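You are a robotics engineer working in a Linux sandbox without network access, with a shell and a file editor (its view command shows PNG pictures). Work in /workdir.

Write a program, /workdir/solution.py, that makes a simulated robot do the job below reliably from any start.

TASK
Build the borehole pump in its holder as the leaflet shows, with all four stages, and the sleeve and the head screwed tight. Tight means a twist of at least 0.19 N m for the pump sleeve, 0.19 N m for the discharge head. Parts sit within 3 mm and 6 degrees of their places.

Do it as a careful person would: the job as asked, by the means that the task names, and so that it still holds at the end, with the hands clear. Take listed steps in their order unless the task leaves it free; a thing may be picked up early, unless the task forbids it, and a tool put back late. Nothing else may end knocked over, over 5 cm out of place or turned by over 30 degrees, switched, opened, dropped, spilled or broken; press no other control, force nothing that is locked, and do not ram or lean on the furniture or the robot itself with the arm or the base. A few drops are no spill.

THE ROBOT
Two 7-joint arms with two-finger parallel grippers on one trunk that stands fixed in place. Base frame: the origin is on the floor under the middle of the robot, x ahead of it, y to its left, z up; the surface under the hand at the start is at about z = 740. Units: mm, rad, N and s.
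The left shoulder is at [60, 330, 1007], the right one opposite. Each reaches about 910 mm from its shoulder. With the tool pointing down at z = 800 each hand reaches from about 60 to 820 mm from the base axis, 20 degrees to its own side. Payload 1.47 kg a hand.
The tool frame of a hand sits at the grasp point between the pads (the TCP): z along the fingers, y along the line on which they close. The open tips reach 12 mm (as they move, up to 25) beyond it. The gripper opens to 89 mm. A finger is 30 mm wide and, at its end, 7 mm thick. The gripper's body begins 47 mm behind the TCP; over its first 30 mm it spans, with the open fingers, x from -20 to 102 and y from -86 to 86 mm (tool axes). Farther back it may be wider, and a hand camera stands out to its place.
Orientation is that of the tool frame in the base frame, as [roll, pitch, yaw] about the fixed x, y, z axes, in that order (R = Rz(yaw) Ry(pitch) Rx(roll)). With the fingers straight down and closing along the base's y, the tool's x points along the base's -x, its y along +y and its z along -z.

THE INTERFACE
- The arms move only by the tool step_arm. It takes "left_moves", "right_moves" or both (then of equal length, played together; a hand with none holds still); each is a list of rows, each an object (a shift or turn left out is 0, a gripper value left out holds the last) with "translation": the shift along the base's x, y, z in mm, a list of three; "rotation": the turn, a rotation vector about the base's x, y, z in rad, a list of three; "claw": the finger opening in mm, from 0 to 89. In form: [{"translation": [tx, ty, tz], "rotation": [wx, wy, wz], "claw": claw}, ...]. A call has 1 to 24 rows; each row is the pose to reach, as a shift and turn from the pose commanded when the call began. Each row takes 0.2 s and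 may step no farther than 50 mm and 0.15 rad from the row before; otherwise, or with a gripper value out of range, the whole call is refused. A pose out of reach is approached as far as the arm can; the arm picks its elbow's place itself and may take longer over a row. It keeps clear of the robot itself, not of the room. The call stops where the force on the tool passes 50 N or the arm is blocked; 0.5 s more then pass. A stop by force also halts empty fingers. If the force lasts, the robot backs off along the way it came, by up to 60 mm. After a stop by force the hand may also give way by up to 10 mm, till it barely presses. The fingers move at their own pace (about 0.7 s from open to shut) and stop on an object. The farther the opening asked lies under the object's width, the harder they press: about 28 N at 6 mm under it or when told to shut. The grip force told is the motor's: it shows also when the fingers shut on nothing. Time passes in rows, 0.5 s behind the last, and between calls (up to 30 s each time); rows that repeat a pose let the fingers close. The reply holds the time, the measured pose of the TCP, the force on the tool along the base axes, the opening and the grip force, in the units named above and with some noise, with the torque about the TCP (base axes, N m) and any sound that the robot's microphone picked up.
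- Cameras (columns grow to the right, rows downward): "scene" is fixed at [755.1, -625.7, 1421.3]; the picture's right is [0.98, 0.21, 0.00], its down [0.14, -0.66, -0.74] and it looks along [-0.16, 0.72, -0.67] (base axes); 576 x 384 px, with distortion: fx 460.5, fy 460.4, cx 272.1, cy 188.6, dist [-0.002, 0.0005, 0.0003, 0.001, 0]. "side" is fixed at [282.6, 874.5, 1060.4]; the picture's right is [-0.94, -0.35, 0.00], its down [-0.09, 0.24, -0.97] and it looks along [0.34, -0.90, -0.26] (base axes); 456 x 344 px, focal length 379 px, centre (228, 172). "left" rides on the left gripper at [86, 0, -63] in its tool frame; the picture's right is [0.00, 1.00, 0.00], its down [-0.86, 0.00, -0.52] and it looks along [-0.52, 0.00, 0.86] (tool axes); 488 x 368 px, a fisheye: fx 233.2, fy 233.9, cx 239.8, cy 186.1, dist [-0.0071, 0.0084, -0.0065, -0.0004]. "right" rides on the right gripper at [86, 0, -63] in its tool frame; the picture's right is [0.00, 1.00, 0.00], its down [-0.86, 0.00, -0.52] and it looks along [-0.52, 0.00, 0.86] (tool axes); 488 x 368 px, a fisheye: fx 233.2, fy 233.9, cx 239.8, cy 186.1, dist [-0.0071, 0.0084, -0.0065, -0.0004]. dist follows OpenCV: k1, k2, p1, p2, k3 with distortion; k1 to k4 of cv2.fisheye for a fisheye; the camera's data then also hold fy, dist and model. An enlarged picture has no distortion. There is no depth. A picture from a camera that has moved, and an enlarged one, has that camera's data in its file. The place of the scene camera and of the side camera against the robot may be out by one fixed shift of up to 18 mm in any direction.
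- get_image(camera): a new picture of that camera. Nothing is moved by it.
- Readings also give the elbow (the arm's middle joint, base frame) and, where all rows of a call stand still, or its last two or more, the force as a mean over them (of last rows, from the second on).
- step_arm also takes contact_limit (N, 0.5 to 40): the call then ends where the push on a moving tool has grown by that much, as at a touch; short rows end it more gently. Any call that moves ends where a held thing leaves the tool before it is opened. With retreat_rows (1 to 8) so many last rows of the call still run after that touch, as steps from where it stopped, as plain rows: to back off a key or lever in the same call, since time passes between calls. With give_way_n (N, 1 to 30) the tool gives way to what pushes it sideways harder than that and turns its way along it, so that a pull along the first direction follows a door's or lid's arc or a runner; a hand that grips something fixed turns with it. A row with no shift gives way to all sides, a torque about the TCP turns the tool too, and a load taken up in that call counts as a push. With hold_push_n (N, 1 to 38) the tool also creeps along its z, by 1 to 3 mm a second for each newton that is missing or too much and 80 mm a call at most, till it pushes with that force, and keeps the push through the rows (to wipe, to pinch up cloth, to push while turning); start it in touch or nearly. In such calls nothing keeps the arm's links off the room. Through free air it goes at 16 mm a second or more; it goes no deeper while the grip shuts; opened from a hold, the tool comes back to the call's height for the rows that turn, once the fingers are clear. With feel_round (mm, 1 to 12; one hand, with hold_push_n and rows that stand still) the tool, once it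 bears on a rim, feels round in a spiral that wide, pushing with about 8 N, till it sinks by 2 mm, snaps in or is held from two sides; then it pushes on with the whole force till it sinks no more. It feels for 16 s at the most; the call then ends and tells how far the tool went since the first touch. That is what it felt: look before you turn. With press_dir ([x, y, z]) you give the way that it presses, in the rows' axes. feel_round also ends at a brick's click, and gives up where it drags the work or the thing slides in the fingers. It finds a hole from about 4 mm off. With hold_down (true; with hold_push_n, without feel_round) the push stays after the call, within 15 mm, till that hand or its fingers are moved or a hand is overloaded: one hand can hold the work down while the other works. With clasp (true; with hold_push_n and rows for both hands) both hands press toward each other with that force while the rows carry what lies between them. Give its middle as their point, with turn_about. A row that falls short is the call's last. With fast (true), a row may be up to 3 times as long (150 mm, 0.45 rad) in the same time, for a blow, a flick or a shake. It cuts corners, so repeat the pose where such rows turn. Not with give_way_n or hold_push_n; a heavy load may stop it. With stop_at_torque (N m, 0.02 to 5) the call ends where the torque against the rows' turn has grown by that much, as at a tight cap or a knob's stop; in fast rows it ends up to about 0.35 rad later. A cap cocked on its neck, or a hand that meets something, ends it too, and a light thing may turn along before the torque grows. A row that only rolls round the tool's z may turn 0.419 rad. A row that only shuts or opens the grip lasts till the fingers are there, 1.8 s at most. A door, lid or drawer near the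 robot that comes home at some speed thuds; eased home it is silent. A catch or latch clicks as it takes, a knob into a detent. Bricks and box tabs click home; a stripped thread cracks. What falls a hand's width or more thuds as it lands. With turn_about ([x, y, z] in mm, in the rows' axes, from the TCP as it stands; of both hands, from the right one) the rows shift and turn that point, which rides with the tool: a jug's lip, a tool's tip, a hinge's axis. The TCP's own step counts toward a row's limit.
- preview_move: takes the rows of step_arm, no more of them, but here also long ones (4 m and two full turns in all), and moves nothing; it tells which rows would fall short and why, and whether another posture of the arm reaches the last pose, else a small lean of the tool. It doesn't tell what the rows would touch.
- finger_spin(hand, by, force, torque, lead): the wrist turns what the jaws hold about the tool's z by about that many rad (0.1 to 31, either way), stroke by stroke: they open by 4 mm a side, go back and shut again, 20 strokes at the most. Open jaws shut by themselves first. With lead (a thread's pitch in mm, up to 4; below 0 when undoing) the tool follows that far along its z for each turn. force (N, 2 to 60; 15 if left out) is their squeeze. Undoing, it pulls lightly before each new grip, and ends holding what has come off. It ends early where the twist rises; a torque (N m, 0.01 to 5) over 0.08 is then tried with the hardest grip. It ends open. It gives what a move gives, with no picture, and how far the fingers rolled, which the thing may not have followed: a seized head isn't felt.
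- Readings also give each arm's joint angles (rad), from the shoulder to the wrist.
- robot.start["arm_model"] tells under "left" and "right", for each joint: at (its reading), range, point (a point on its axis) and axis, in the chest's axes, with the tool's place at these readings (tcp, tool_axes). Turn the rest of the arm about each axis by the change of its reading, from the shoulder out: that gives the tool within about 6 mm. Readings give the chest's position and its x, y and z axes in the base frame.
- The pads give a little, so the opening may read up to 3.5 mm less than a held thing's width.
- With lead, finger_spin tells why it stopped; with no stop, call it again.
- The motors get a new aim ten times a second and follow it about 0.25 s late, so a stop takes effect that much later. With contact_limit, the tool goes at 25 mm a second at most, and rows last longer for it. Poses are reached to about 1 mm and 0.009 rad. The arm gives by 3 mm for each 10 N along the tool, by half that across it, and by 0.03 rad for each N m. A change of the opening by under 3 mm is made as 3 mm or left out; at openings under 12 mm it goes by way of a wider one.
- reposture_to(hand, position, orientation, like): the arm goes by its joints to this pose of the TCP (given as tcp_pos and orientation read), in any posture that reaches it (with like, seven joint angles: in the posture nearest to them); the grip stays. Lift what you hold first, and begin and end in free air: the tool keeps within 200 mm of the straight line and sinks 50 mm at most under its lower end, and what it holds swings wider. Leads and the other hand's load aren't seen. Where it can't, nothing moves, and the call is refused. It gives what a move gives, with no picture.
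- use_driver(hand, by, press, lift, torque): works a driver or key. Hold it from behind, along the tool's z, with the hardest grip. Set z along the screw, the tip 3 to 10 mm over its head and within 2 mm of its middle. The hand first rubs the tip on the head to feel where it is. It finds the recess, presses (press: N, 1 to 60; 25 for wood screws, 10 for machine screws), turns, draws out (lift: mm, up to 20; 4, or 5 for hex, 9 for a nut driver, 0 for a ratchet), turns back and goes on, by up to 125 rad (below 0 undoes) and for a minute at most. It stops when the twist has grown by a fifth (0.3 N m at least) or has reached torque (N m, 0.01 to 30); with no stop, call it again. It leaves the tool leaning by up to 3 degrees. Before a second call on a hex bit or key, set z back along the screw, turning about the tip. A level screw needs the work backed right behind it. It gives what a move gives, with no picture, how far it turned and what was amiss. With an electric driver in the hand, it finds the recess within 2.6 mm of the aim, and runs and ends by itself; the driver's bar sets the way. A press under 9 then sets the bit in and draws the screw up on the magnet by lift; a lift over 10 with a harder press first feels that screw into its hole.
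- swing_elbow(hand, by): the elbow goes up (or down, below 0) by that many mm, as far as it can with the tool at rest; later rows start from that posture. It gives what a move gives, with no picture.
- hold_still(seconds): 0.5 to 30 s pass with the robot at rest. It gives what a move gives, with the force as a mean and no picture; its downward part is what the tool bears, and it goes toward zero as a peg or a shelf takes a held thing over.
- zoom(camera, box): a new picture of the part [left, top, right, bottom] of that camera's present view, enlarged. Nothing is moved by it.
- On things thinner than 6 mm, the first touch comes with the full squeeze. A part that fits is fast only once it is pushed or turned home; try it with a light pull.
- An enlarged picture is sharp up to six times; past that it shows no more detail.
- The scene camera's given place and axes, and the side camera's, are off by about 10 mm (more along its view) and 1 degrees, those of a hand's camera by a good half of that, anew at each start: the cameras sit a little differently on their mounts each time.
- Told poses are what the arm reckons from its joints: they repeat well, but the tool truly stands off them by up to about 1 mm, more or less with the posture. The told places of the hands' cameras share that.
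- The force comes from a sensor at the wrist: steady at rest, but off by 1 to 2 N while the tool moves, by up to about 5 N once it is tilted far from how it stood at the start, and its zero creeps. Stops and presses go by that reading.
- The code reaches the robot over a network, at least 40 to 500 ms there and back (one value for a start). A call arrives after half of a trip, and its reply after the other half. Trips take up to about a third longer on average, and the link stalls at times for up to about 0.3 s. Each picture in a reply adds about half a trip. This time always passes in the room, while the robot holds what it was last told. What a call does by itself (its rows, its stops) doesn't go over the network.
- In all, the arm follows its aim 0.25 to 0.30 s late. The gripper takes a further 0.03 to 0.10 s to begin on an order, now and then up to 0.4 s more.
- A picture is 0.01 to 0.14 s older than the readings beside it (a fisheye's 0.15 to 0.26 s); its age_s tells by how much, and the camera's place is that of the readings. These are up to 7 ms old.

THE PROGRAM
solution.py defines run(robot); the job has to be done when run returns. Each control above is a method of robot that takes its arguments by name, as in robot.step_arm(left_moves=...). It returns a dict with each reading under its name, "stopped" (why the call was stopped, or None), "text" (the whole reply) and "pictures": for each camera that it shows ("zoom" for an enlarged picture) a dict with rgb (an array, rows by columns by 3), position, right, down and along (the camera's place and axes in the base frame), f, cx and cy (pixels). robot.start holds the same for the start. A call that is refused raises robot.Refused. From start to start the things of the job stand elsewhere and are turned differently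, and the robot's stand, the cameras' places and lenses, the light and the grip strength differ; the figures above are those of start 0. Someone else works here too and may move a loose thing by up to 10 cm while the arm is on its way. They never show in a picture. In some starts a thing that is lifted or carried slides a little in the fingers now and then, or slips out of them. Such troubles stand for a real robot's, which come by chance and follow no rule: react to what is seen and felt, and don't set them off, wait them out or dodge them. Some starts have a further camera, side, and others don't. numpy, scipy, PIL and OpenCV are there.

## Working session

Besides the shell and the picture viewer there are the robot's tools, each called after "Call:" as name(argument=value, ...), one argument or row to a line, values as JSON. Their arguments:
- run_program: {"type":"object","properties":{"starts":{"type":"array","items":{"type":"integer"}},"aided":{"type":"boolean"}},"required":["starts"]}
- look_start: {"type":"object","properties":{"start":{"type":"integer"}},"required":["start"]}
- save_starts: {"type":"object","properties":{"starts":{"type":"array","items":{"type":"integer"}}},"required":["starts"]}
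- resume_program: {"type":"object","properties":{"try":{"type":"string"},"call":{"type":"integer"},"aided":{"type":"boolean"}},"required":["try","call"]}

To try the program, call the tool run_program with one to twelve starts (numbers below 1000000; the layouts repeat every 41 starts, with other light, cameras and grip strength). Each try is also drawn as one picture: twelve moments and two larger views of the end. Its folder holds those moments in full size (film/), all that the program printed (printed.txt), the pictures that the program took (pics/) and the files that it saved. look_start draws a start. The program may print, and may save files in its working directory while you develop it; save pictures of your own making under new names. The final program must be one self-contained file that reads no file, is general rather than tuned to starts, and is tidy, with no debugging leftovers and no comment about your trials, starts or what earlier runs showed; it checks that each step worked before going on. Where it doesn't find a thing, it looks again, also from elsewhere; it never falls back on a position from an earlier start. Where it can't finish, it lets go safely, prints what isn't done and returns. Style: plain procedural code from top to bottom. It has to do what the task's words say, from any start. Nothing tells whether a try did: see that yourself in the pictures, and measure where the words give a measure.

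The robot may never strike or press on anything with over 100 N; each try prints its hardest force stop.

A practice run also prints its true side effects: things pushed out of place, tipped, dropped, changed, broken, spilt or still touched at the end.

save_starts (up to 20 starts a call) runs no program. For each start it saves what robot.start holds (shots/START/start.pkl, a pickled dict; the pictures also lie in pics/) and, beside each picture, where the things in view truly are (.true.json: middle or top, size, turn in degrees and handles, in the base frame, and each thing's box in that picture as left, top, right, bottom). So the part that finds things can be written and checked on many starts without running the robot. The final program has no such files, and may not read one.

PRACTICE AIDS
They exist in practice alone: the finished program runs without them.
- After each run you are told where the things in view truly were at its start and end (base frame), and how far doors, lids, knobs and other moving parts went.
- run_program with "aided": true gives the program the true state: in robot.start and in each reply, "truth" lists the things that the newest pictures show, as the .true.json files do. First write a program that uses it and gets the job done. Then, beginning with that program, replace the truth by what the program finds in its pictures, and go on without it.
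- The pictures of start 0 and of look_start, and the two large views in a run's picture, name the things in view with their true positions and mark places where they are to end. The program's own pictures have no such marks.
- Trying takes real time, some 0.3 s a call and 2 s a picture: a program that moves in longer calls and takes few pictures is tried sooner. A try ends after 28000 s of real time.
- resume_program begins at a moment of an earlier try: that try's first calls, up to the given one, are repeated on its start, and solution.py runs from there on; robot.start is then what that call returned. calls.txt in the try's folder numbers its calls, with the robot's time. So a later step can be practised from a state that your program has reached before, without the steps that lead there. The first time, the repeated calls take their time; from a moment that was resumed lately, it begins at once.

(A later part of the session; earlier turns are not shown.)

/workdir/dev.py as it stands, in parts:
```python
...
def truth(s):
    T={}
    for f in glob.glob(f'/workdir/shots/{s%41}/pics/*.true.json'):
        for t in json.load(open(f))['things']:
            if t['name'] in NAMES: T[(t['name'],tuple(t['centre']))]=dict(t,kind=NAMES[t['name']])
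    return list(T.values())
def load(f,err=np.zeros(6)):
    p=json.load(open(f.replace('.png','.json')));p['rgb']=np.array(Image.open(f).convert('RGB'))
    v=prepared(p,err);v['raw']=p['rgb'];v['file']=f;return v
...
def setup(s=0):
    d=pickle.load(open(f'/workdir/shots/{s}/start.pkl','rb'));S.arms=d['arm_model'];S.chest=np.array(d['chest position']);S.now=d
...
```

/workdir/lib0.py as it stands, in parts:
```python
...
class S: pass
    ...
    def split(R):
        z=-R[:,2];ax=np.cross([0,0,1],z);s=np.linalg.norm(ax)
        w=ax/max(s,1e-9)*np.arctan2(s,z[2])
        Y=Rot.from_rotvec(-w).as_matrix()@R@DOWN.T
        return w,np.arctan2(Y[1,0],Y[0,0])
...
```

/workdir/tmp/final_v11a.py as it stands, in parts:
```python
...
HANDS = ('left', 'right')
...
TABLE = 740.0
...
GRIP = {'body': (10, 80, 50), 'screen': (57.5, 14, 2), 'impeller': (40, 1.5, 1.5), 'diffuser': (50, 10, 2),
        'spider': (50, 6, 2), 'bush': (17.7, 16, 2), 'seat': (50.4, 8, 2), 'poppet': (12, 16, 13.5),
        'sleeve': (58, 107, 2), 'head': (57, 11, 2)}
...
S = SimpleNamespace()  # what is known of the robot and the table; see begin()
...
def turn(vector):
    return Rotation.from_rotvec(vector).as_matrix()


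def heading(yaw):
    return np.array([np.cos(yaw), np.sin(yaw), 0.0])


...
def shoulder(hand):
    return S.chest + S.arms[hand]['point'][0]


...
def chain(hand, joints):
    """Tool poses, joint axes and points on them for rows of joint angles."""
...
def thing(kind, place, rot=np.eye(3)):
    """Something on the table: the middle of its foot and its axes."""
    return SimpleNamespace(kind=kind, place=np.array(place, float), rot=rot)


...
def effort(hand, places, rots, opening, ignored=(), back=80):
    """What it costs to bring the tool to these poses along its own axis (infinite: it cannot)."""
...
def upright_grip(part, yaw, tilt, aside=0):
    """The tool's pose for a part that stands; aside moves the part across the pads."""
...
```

```bash
cd /workdir; cat dev.py | head -60; ls runs/067_start100031/pics | tail -30; tail -75 runs/067_start100031/calls.txt | head -50 | xargs -n 16
```

```text
import json,glob,pickle,sys,numpy as np,cv2
from PIL import Image
np.set_printoptions(precision=2,suppress=True,linewidth=170)
import os
exec(''.join(open(f).read() for f in sorted(glob.glob('/workdir/src/[a-l]_*.py'))))
NAMES={'inlet body':'body','inlet screen':'screen','stage impeller':'impeller','stage diffuser':'diffuser','bearing spider':'spider','flanged shaft bush':'bush','valve seat':'seat','valve poppet':'poppet','pump sleeve':'sleeve','discharge head':'head'}
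def note(*a): pass
def truth(s):
    T={}
    for f in glob.glob(f'/workdir/shots/{s%41}/pics/*.true.json'):
        for t in json.load(open(f))['things']:
            if t['name'] in NAMES: T[(t['name'],tuple(t['centre']))]=dict(t,kind=NAMES[t['name']])
    return list(T.values())
def load(f,err=np.zeros(6)):
    p=json.load(open(f.replace('.png','.json')));p['rgb']=np.array(Image.open(f).convert('RGB'))
    v=prepared(p,err);v['raw']=p['rgb'];v['file']=f;return v
def draw(v,P,col=(255,0,0),k=1,im=None):
    if im is None: im=cv2.resize(v['raw'],None,fx=k,fy=k,interpolation=cv2.INTER_CUBIC)
    for u in (project(v,P)+0.5)*k-0.5: cv2.circle(im,(int(u[0]*16),int(u[1]*16)),16,col,-1,cv2.LINE_AA,4)
    return im
def sheet(ims,cols,out='/workdir/tmp/a.png'):
    h=max(i.shape[0] for i in ims);w=max(i.shape[1] for i in ims);M=np.zeros((h*((len(ims)+cols-1)//cols),w*cols,3),np.uint8)
    for k,i in enumerate(ims): M[k//cols*h:k//cols*h+i.shape[0],k%cols*w:k%cols*w+i.shape[1]]=i
    Image.fromarray(M).save(out)
def setup(s=0):
    d=pickle.load(open(f'/workdir/shots/{s}/start.pkl','rb'));S.arms=d['arm_model'];S.chest=np.array(d['chest position']);S.now=d
def surveys():
    """(start, views) with calibrated cameras where the run has calibration pictures"""
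    out=[]
    for d in sorted(glob.glob('/workdir/runs/02[56]_start*')):
        s=int(d.split('start')[-1]);fs=sorted(glob.glob(d+'/pics/*zoom.png'));V=[load(f) for f in fs]
        if len(fs)>=16:
            c=d+'/mount.npy'
            if not os.path.exists(c):
                h=find_holder(V[:8]);np.save(c,[fit_mount(V[12:16],h)[0],fit_mount(V[8:12],h)[0]])
            m=np.load(c);V=[corrected(v,m[i//4]) for i,v in enumerate(V[:8])]
        out.append((s,V[:8],len(fs)>=16))
    return out
def calsets(pattern):
    out=[]
    for d in sorted(glob.glob(pattern)):
        fs=sorted(glob.glob(d+'/pics/*zoom.png'))
        if len(fs)<18: continue
        V=[load(f) for f in fs[:18]];h=find_holder(V[:8])
        for hand,o in (('right',8),('left',13)):
            out.append(dict(name=d[-7:]+hand,views=[V[o],V[o+1],V[o+2],V[o+3+('028' in d)]],fingers=V[o+4-('028' in d)],holder=h))
    return out
def runviews(d,word):
    """(note words, calibrated view, holder) for each note line holding the word"""
    calls=np.array([float(l.split()[1]) for l in open(f'{d}/calls.txt') if 'zoom' in l])
    fs=sorted(glob.glob(f'{d}/pics/*zoom.png'));M={}
    for c in calsets(d):
        v=c['fingers'];R=v['told_axes']@CAMERA_AXES.T;tcp=v['told_eye']-R@CAMERA_PLACE
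        m,h,q=fit_mount(c['views'],c['holder'],v,finger_edges(tcp,R));M['right' if 'right' in c['name'] else 'left']=m
    out=[];hand='left'
    for l in open(f'{d}/notes.txt'):
        if ' plan ' in l or ' raise ' in l or ' relay ' in l: hand='right' if 'right' in l else 'left'
        if word in l:
            f=fs[np.argmin(np.abs(calls-int(l.split()[0])-0.5))];out.append((l.split(),load(f,M[hand]),h,hand))
    return out
503_zoom.json
503_zoom.png
507_zoom.json
507_zoom.png
512_zoom.json
512_zoom.png
517_zoom.json
517_zoom.png
521_zoom.json
521_zoom.png
527_zoom.json
527_zoom.png
532_zoom.json
532_zoom.png
536_zoom.json
536_zoom.png
541_zoom.json
541_zoom.png
546_zoom.json
546_zoom.png
551_zoom.json
551_zoom.png
556_zoom.json
556_zoom.png
561_zoom.json
561_zoom.png
565_zoom.json
565_zoom.png
570_zoom.json
570_zoom.png
445 701.2 s step_arm 446 702.4 s hold_still 447 702.6 s zoom 448 708.1 s step_arm
449 710.1 s reposture_to 450 711.2 s step_arm 451 712.4 s hold_still 452 712.6 s zoom
453 715.2 s reposture_to 454 716.9 s step_arm 455 718.0 s hold_still 456 718.2 s zoom
457 720.4 s step_arm 458 723.3 s reposture_to 459 725.0 s step_arm 460 726.1 s hold_still
461 726.3 s zoom 462 732.1 s step_arm 463 734.0 s reposture_to 464 735.1 s step_arm
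465 736.3 s hold_still 466 736.5 s zoom 467 739.3 s reposture_to 468 740.8 s step_arm
469 741.9 s hold_still 470 742.1 s zoom 471 744.1 s step_arm 472 747.0 s reposture_to
473 748.5 s step_arm 474 749.7 s hold_still 475 749.9 s zoom 476 755.9 s step_arm
477 757.8 s reposture_to 478 758.9 s step_arm 479 760.1 s hold_still 480 760.3 s zoom
481 763.0 s reposture_to 482 764.5 s step_arm 483 765.7 s hold_still 484 765.9 s zoom
485 767.9 s step_arm 486 770.8 s reposture_to 487 772.3 s step_arm 488 773.5 s hold_still
489 773.7 s zoom 490 779.5 s step_arm 491 781.5 s reposture_to 492 782.6 s step_arm
493 783.8 s hold_still 494 784.0 s zoom
```

View /workdir/runs/067_start100031/film.png

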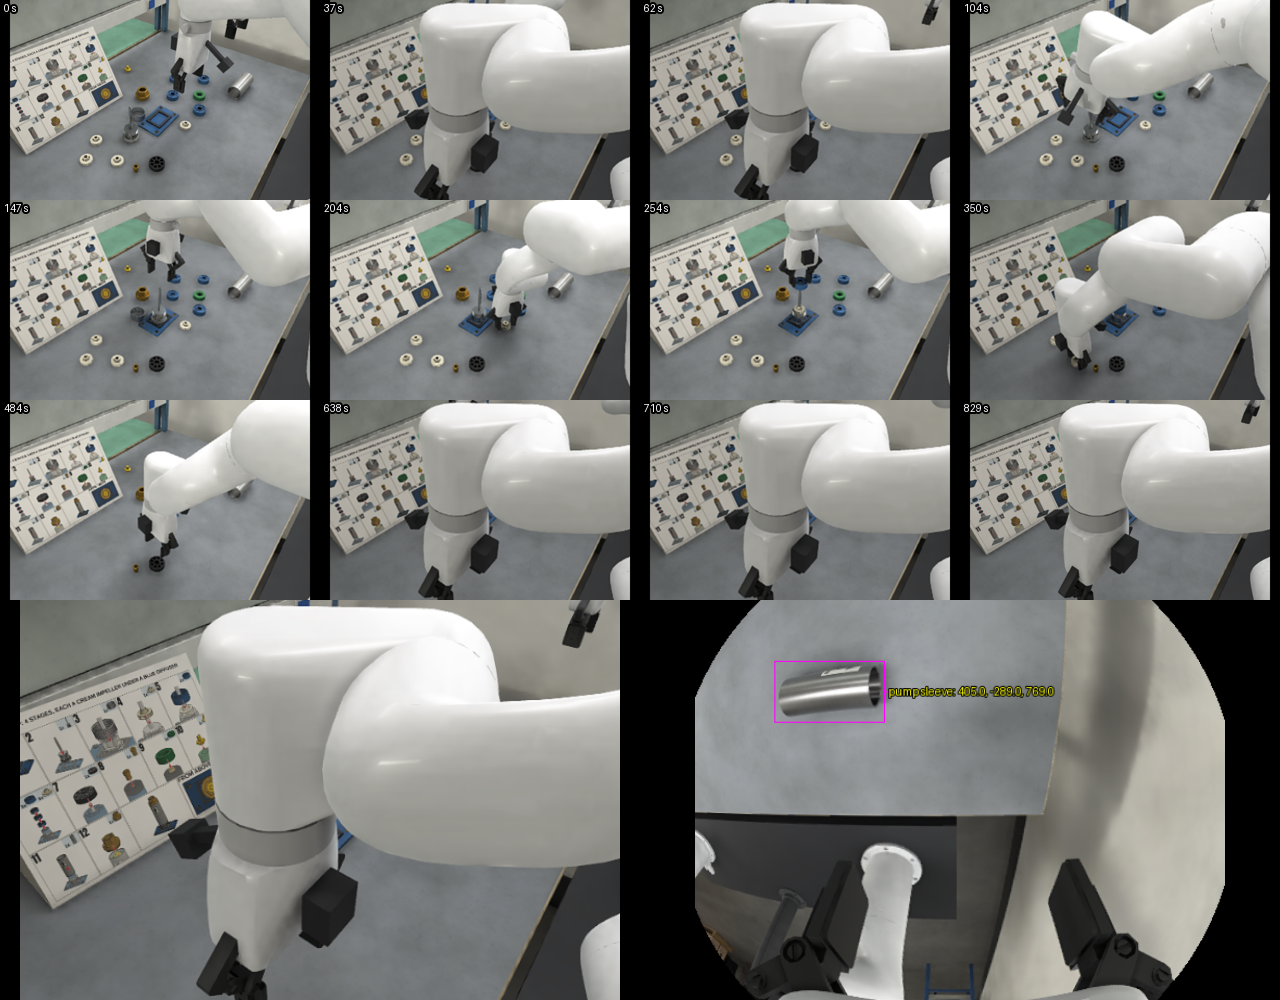

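```bash
cd /workdir; sed -n 395,430p runs/067_start100031/calls.txt | xargs -n 16; cat t35.py; python3 t35.py runs/067_start100031 440 500; python3 - <<'E'
from dev import *
setup(2)
a=S.arms['right']
print(a['range']); print(np.array(a['point'])); print(a['tcp'])
p=np.array(a['point'])
print([np.linalg.norm(p[i+1]-p[i]) for i in range(6)], np.linalg.norm(a['tcp']-p[5]))
for q3 in (0,0.1,0.2,0.3,0.42,0.6):
    j=np.array([[0,0.3,0,q3,0,1.2,0]])
    t,r,ax,pts=chain('right',j); print(q3,np.linalg.norm(pts[0,5]-pts[0,1]))
E
```

```text
395 618.2 s hold_still 396 618.4 s zoom 397 621.0 s reposture_to 398 622.5 s step_arm
399 623.7 s hold_still 400 623.9 s zoom 401 626.0 s step_arm 402 628.9 s reposture_to
403 630.4 s step_arm 404 631.6 s hold_still 405 631.8 s zoom 406 637.5 s step_arm
407 639.5 s reposture_to 408 640.6 s step_arm 409 641.8 s hold_still 410 641.9 s zoom
411 644.6 s reposture_to 412 646.2 s step_arm 413 647.4 s hold_still 414 647.6 s zoom
415 649.5 s step_arm 416 652.5 s reposture_to 417 654.2 s step_arm 418 655.3 s hold_still
419 655.5 s zoom 420 660.8 s step_arm 421 662.7 s reposture_to 422 663.8 s step_arm
423 665.0 s hold_still 424 665.2 s zoom 425 667.7 s reposture_to 426 669.4 s step_arm
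427 670.6 s hold_still 428 670.7 s zoom 429 672.8 s step_arm 430 675.8 s reposture_to
from dev import *
d=sys.argv[1];lo,hi=map(float,sys.argv[2:4])
calls=[(int(l.split()[0]),float(l.split()[1])) for l in open(f'{d}/calls.txt') if 'zoom' in l and 'refused' not in l.lower()]
fs=sorted(glob.glob(f'{d}/pics/*zoom.png'),key=lambda f:int(os.path.basename(f).split('_')[0]))
ims=[]
for (n,t),f in zip(calls,fs):
    if lo<=n<=hi:
        im=np.array(Image.open(f).convert('RGB'));cv2.putText(im,f'{n} {t}',(5,20),0,0.7,(255,0,0),2);ims.append(im)
sheet(ims,4)
[[-3.05433, 3.05433], [-2.02458, 2.05949], [-3.05433, 3.05433], [-0.05236, 3.15905], [-3.05433, 3.05433], [-1.65806, 3.10669], [-3.05433, 3.05433]]
[[  60.  -330.     0. ]
 [  60.  -330.     0. ]
 [  26.7 -493.3  241. ]
 [  69.3 -470.8  262.1]
 [ 351.6 -266.2  303.6]
 [ 351.6 -266.2  303.6]
 [ 408.9 -216.4  206.5]]
[409.0, -216.6, 56.7]
[np.float64(0.0), np.float64(293.01327614973354), np.float64(52.59486666966654), np.float64(351.10781819834204), np.float64(0.0), np.float64(123.25477678370116)] 258.29156006342913
0 635.9326544321746
0.1 641.5412627025665
0.2 645.5577180823866
0.3 647.9717698469167
0.42 648.7450767639776
0.6 645.5584420270978
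```

View /workdir/tmp/a.png

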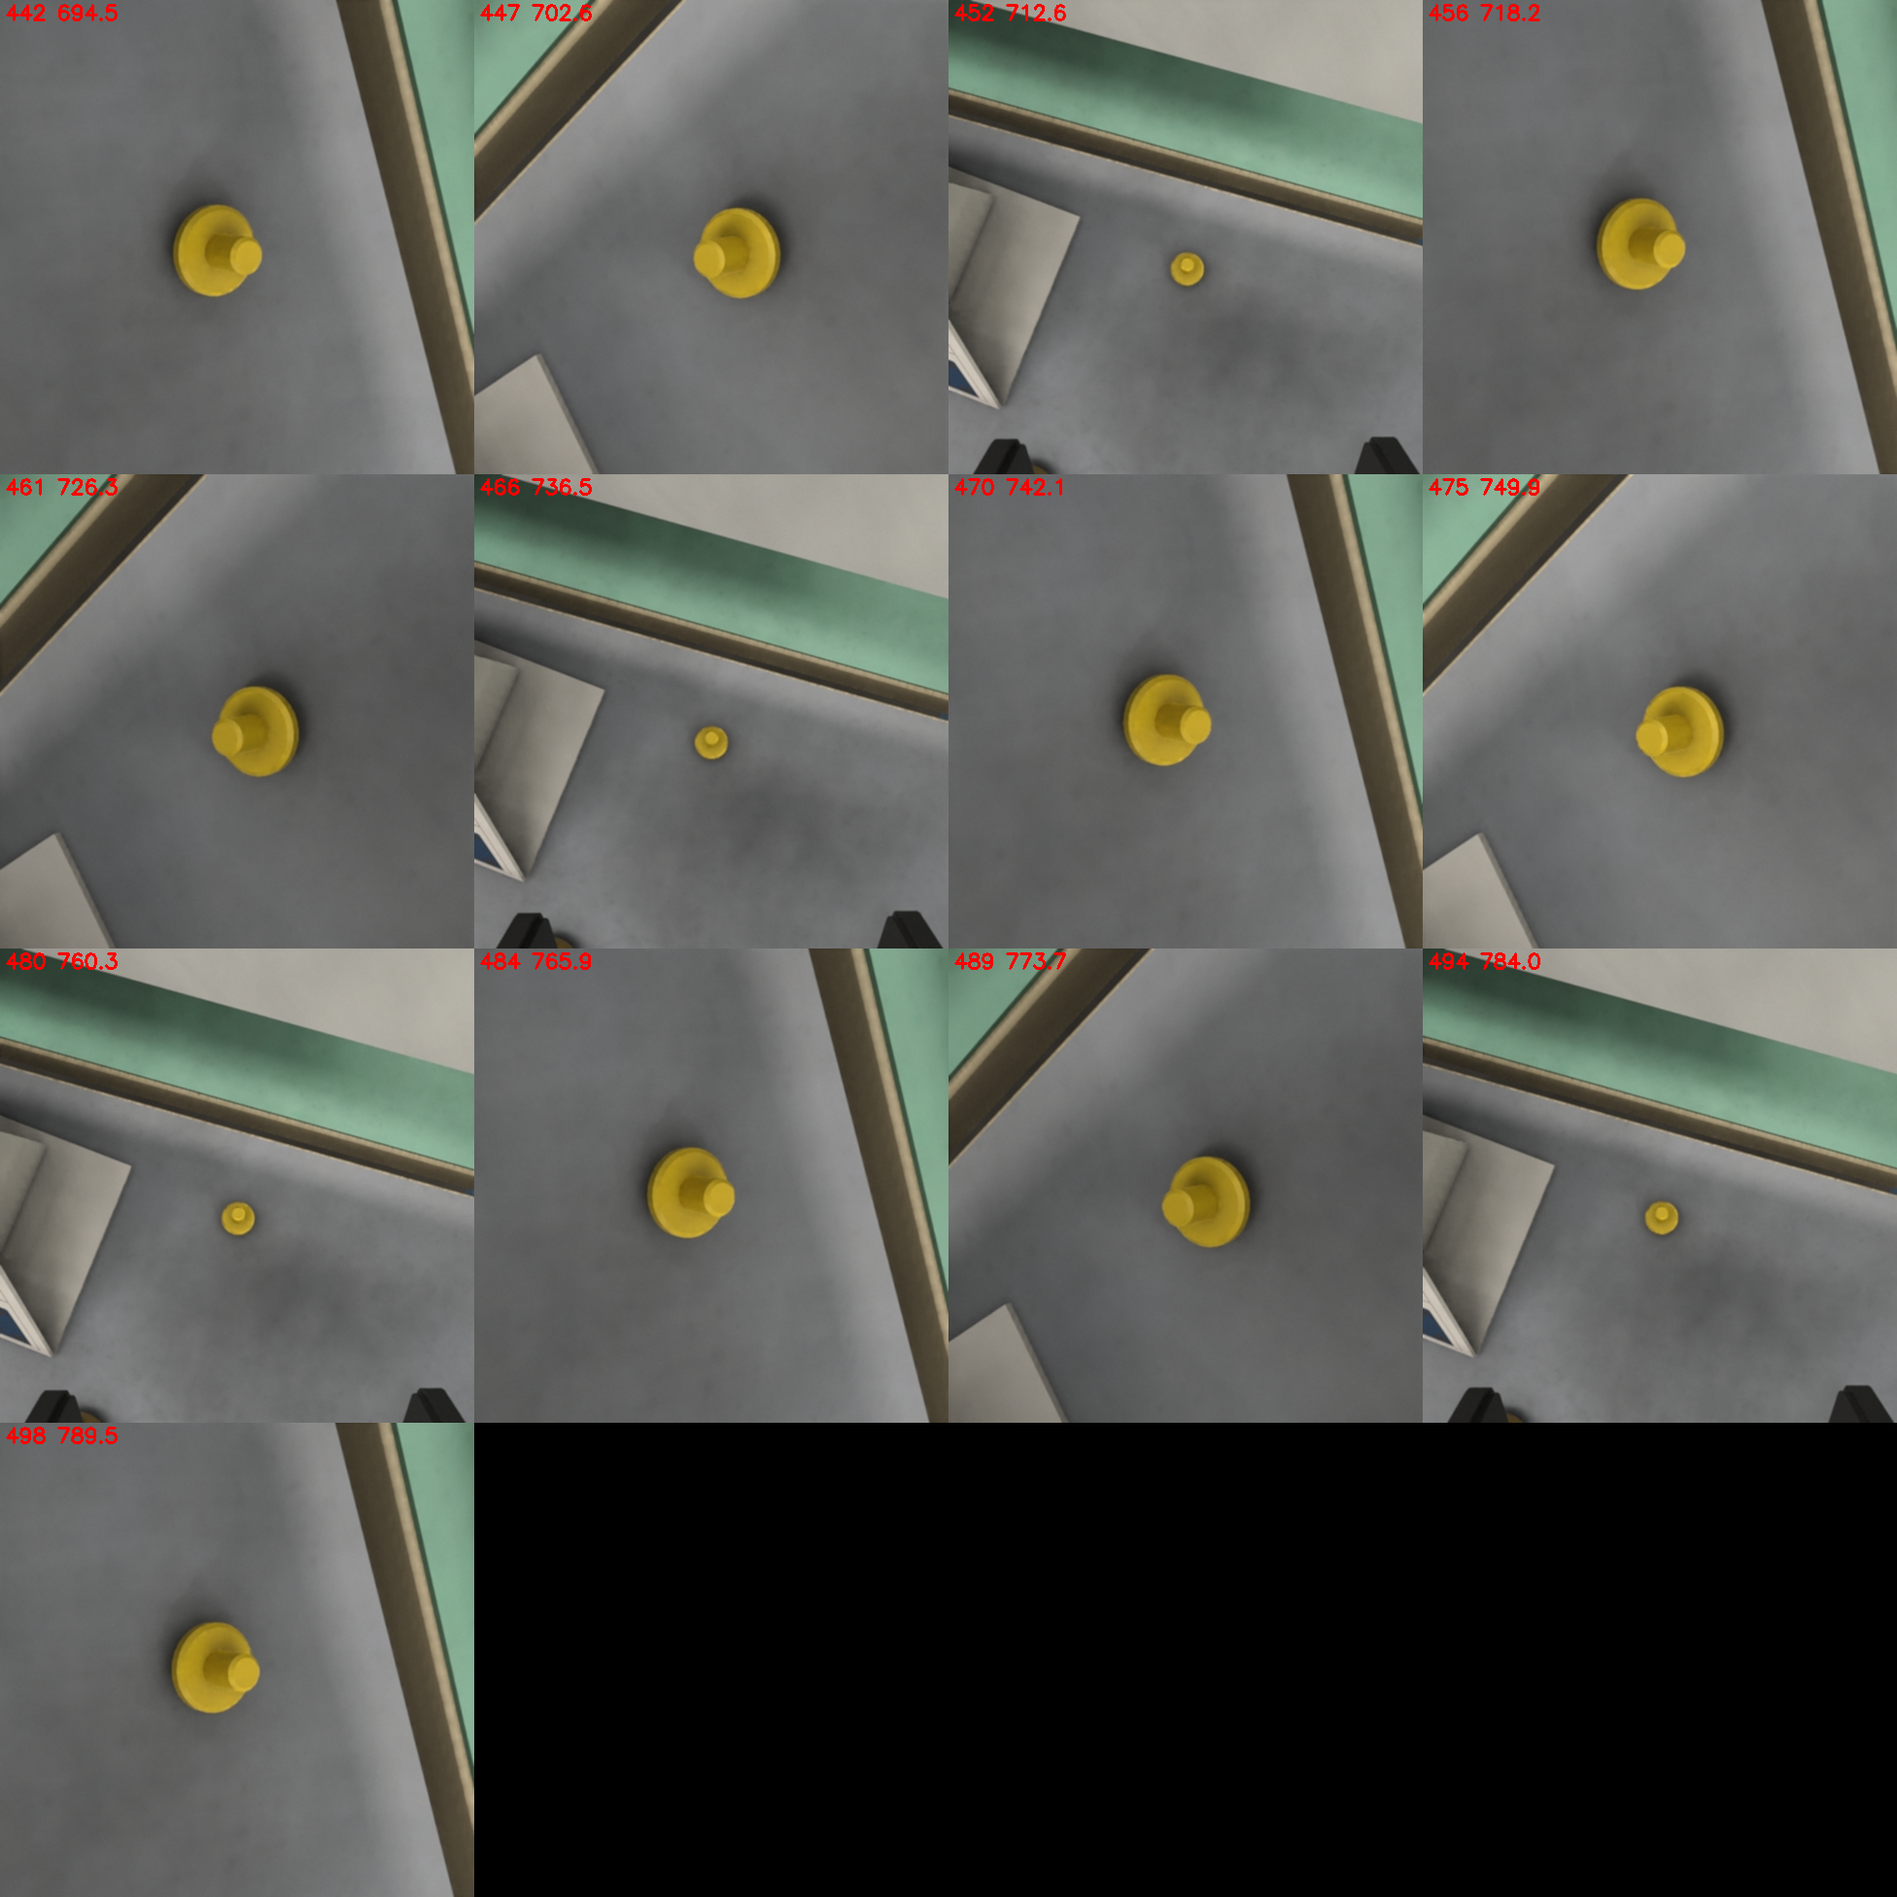

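```bash
cd /workdir; sed -n 368,397p runs/067_start100031/calls.txt | xargs -n 20; python3 t35.py runs/067_start100031 374 397; python3 - <<'E'
from dev import *
import cv2
im=cv2.imread('/workdir/tmp/a.png');cv2.imwrite('/workdir/tmp/a.png',cv2.resize(im,None,fx=0.6,fy=0.6))
d='runs/067_start100031'
calls=[(int(l.split()[0]),float(l.split()[1])) for l in open(f'{d}/calls.txt') if 'zoom' in l]
fs=sorted(glob.glob(f'{d}/pics/*zoom.json'),key=lambda f:int(os.path.basename(f).split('_')[0]))
for (n,t),f in zip(calls,fs):
    if 370<n<400:
        p=json.load(open(f));e=np.array(p['position']);a=np.array(p['along'])
        print(n,t,e,a,e+a*(754-e[2])/a[2])
E
```

```text
368 573.5 s reposture_to 369 576.0 s step_arm 370 577.2 s hold_still 371 577.4 s zoom 372 578.6 s step_arm
373 581.5 s step_arm 374 582.6 s step_arm 375 584.1 s step_arm 376 585.6 s step_arm 377 587.1 s step_arm
378 590.4 s step_arm 379 592.3 s reposture_to 380 593.4 s step_arm 381 594.6 s hold_still 382 594.8 s zoom
383 597.6 s reposture_to 384 599.2 s step_arm 385 600.3 s hold_still 386 600.5 s zoom 387 602.5 s step_arm
388 605.4 s reposture_to 389 607.1 s step_arm 390 608.2 s hold_still 391 608.4 s zoom 392 613.9 s step_arm
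393 615.9 s reposture_to 394 617.0 s step_arm 395 618.2 s hold_still 396 618.4 s zoom 397 621.0 s reposture_to
371 577.4 [ 830.1 -102.   939.9] [ 0.3   0.   -0.95] [ 889.5  -101.49  754.  ]
382 594.8 [ 803.5 -128.4 1098.3] [ 0.06  0.02 -1.  ] [ 823.92 -122.5   754.  ]
386 600.5 [805.5  11.5 994.8] [ 0.37 -0.35 -0.86] [907.35 -85.14 754.  ]
391 608.4 [ 873.  -223.1  994.8] [ 0.12  0.49 -0.86] [907.76 -85.71 754.  ]
396 618.4 [ 857.   -98.1 1097.6] [ 0.06  0.02 -1.  ] [876.34 -92.73 754.  ]
```

View /workdir/tmp/a.png

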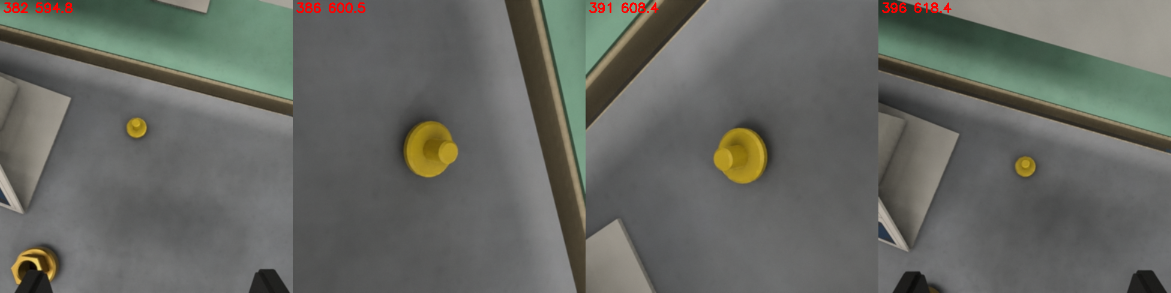

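Call:
save_starts(
  starts=[100031],
)

```text
shots/100031: start.pkl, pics/000_scene.true.json, pics/000_right.true.json, pics/000_left.true.json, pics/000_side.true.json
```

```bash
cd /workdir; python3 - <<'E'
from dev import *
setup(100031)
print(S.chest, shoulder('right'), S.now['chest axes'])
import glob
for s in range(41):
    try: d=pickle.load(open(f'shots/{s}/start.pkl','rb'))
    except: continue
    sh=[np.array(d['chest position'])+d['arm_model'][h]['point'][0] for h in HANDS]
    T=truth(s)
    far=sorted([(round(min(np.linalg.norm(np.array(t['centre'])-x) for x in sh)),t['kind']) for t in T])[::-1][:3]
    print(s,d['chest position'],sh[1],far)
E
```

```text
[  -0.    -0.  1006.9] [  60.  -330.  1006.9] [[1.0, -0.0004, 0.0], [0.0004, 1.0, 0.0], [0.0, 0.0, 1.0]]
0 [0.0, 0.0, 1007.1] [  60.  -330.  1007.1] [(872, 'sleeve'), (769, 'diffuser'), (705, 'seat')]
1 [0.0, 0.3, 1007.0] [  60.  -329.7 1007. ] [(800, 'head'), (776, 'poppet'), (729, 'diffuser')]
2 [0.0, 0.1, 1006.9] [  60.  -329.9 1006.9] [(719, 'impeller'), (706, 'head'), (701, 'sleeve')]
3 [0.0, -0.0, 1006.9] [  60.  -330.  1006.9] [(809, 'head'), (726, 'diffuser'), (711, 'sleeve')]
4 [0.0, -0.1, 1007.0] [  60.  -330.1 1007. ] [(867, 'sleeve'), (804, 'head'), (781, 'impeller')]
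5 [-0.0, 0.0, 1007.0] [  60. -330. 1007.] [(860, 'diffuser'), (790, 'diffuser'), (732, 'impeller')]
6 [-0.0, -0.0, 1006.9] [  60.  -330.  1006.9] [(809, 'head'), (721, 'sleeve'), (677, 'impeller')]
7 [0.1, -0.0, 1006.9] [  60.1 -330.  1006.9] [(796, 'diffuser'), (773, 'diffuser'), (715, 'seat')]
8 [-0.1, -0.1, 1007.0] [  59.9 -330.1 1007. ] [(845, 'diffuser'), (777, 'diffuser'), (738, 'spider')]
9 [0.1, -0.0, 1007.1] [  60.1 -330.  1007.1] [(843, 'sleeve'), (785, 'diffuser'), (676, 'bush')]
10 [-0.0, -0.0, 1006.9] [  60.  -330.  1006.9] [(814, 'diffuser'), (758, 'head'), (714, 'impeller')]
11 [0.1, 0.1, 1007.0] [  60.1 -329.9 1007. ] [(842, 'head'), (726, 'seat'), (718, 'diffuser')]
12 [0.0, -0.0, 1007.0] [  60. -330. 1007.] [(762, 'screen'), (760, 'head'), (752, 'diffuser')]
13 [-0.0, -0.0, 1007.0] [  60. -330. 1007.] [(770, 'diffuser'), (733, 'head'), (697, 'impeller')]
14 [0.1, -0.1, 1006.9] [  60.1 -330.1 1006.9] [(816, 'diffuser'), (816, 'diffuser'), (768, 'impeller')]
15 [0.0, -0.1, 1007.0] [  60.  -330.1 1007. ] [(795, 'diffuser'), (759, 'poppet'), (716, 'head')]
16 [0.1, -0.2, 1006.9] [  60.1 -330.2 1006.9] [(813, 'diffuser'), (810, 'body'), (746, 'sleeve')]
17 [-0.1, 0.1, 1007.0] [  59.9 -329.9 1007. ] [(877, 'body'), (802, 'impeller'), (754, 'sleeve')]
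18 [0.0, 0.0, 1007.1] [  60.  -330.  1007.1] [(875, 'diffuser'), (789, 'bush'), (786, 'poppet')]
19 [0.0, 0.0, 1006.9] [  60.  -330.  1006.9] [(814, 'diffuser'), (773, 'diffuser'), (711, 'spider')]
20 [-0.0, -0.1, 1006.9] [  60.  -330.1 1006.9] [(850, 'diffuser'), (775, 'sleeve'), (750, 'poppet')]
21 [-0.2, 0.2, 1007.1] [  59.8 -329.8 1007.1] [(809, 'head'), (763, 'sleeve'), (705, 'body')]
22 [-0.0, -0.1, 1007.1] [  60.  -330.1 1007.1] [(733, 'screen'), (715, 'sleeve'), (693, 'diffuser')]
23 [0.1, 0.1, 1007.1] [  60.1 -329.9 1007.1] [(864, 'poppet'), (766, 'diffuser'), (757, 'diffuser')]
24 [0.1, -0.0, 1007.0] [  60.1 -330.  1007. ] [(726, 'sleeve'), (713, 'diffuser'), (709, 'screen')]
25 [-0.0, -0.2, 1006.9] [  60.  -330.2 1006.9] [(838, 'sleeve'), (736, 'impeller'), (716, 'head')]
26 [-0.2, -0.0, 1006.9] [  59.8 -330.  1006.9] [(780, 'sleeve'), (770, 'seat'), (700, 'screen')]
27 [-0.1, 0.1, 1007.0] [  59.9 -329.9 1007. ] [(852, 'body'), (792, 'diffuser'), (724, 'spider')]
28 [0.1, 0.1, 1007.0] [  60.1 -329.9 1007. ] [(799, 'sleeve'), (727, 'body'), (677, 'spider')]
29 [0.2, 0.0, 1007.0] [  60.2 -330.  1007. ] [(715, 'poppet'), (691, 'impeller'), (678, 'sleeve')]
30 [-0.1, 0.3, 1007.0] [  59.9 -329.7 1007. ] [(784, 'sleeve'), (751, 'screen'), (731, 'impeller')]
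31 [-0.1, -0.0, 1006.9] [  59.9 -330.  1006.9] [(748, 'diffuser'), (727, 'screen'), (720, 'sleeve')]
32 [0.1, 0.1, 1007.0] [  60.1 -329.9 1007. ] [(898, 'poppet'), (761, 'head'), (677, 'screen')]
33 [0.0, 0.2, 1007.0] [  60.  -329.8 1007. ] [(788, 'sleeve'), (710, 'impeller'), (691, 'poppet')]
34 [0.0, -0.1, 1007.1] [  60.  -330.1 1007.1] [(879, 'diffuser'), (780, 'impeller'), (756, 'sleeve')]
35 [-0.2, -0.1, 1006.9] [  59.8 -330.1 1006.9] [(877, 'head'), (793, 'impeller'), (753, 'diffuser')]
36 [-0.0, 0.0, 1007.1] [  60.  -330.  1007.1] [(740, 'diffuser'), (739, 'impeller'), (689, 'screen')]
37 [0.0, 0.1, 1007.0] [  60.  -329.9 1007. ] [(799, 'diffuser'), (799, 'diffuser'), (742, 'diffuser')]
38 [0.1, 0.1, 1007.1] [  60.1 -329.9 1007.1] [(798, 'diffuser'), (754, 'spider'), (740, 'seat')]
39 [0.1, 0.2, 1007.1] [  60.1 -329.8 1007.1] [(827, 'diffuser'), (751, 'diffuser'), (689, 'bush')]
40 [0.0, 0.1, 1007.1] [  60.  -329.9 1007.1] [(793, 'sleeve'), (793, 'impeller'), (688, 'diffuser')]
```

```bash
cd /workdir; cat > t50.py <<'E'
from dev import *
setup(100031)
S.holder=thing('holder',[570,80,TABLE],turn([0,0,0]));S.leaflet=None;S.stack=[];S.parts=[];S.barred={h:[] for h in HANDS};S.held=None
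sh=shoulder('right')
for kind in GRIP:
    out=[]
    for tilt,aside in [(0.62,0),(0.85,0),(0.85,-9),(0.85,9),(1.0,0),(1.1,0),(1.1,9),(1.2,0),(1.3,0)]:
        best=0
        for r in range(760,940,5):
            p=thing(kind,[*(sh+r*heading(0.26))[:2],TABLE])
            poses=[upright_grip(p,yaw,tilt,aside) for yaw in 0.26+np.array([0,np.pi])]
            c=effort('right',*zip(*poses),GRIP[kind][0]+14,[p])
            if np.isfinite(c.min()): best=r
        out.append(best)
    print(kind,out)
E
python3 t50.py
```

```text
body [860, 890, 885, 895, 900, 905, 910, 905, 900]
screen [855, 880, 875, 885, 885, 885, 890, 885, 875]
impeller [855, 880, 875, 885, 885, 885, 890, 880, 0]
diffuser [855, 880, 875, 885, 885, 885, 890, 880, 0]
spider [855, 880, 875, 885, 885, 885, 890, 880, 0]
bush [855, 880, 875, 885, 890, 890, 890, 885, 880]
seat [855, 880, 875, 885, 885, 885, 890, 880, 0]
poppet [855, 880, 875, 890, 890, 890, 895, 885, 880]
sleeve [855, 890, 885, 895, 900, 905, 910, 905, 905]
head [850, 880, 875, 885, 885, 885, 885, 880, 0]
```

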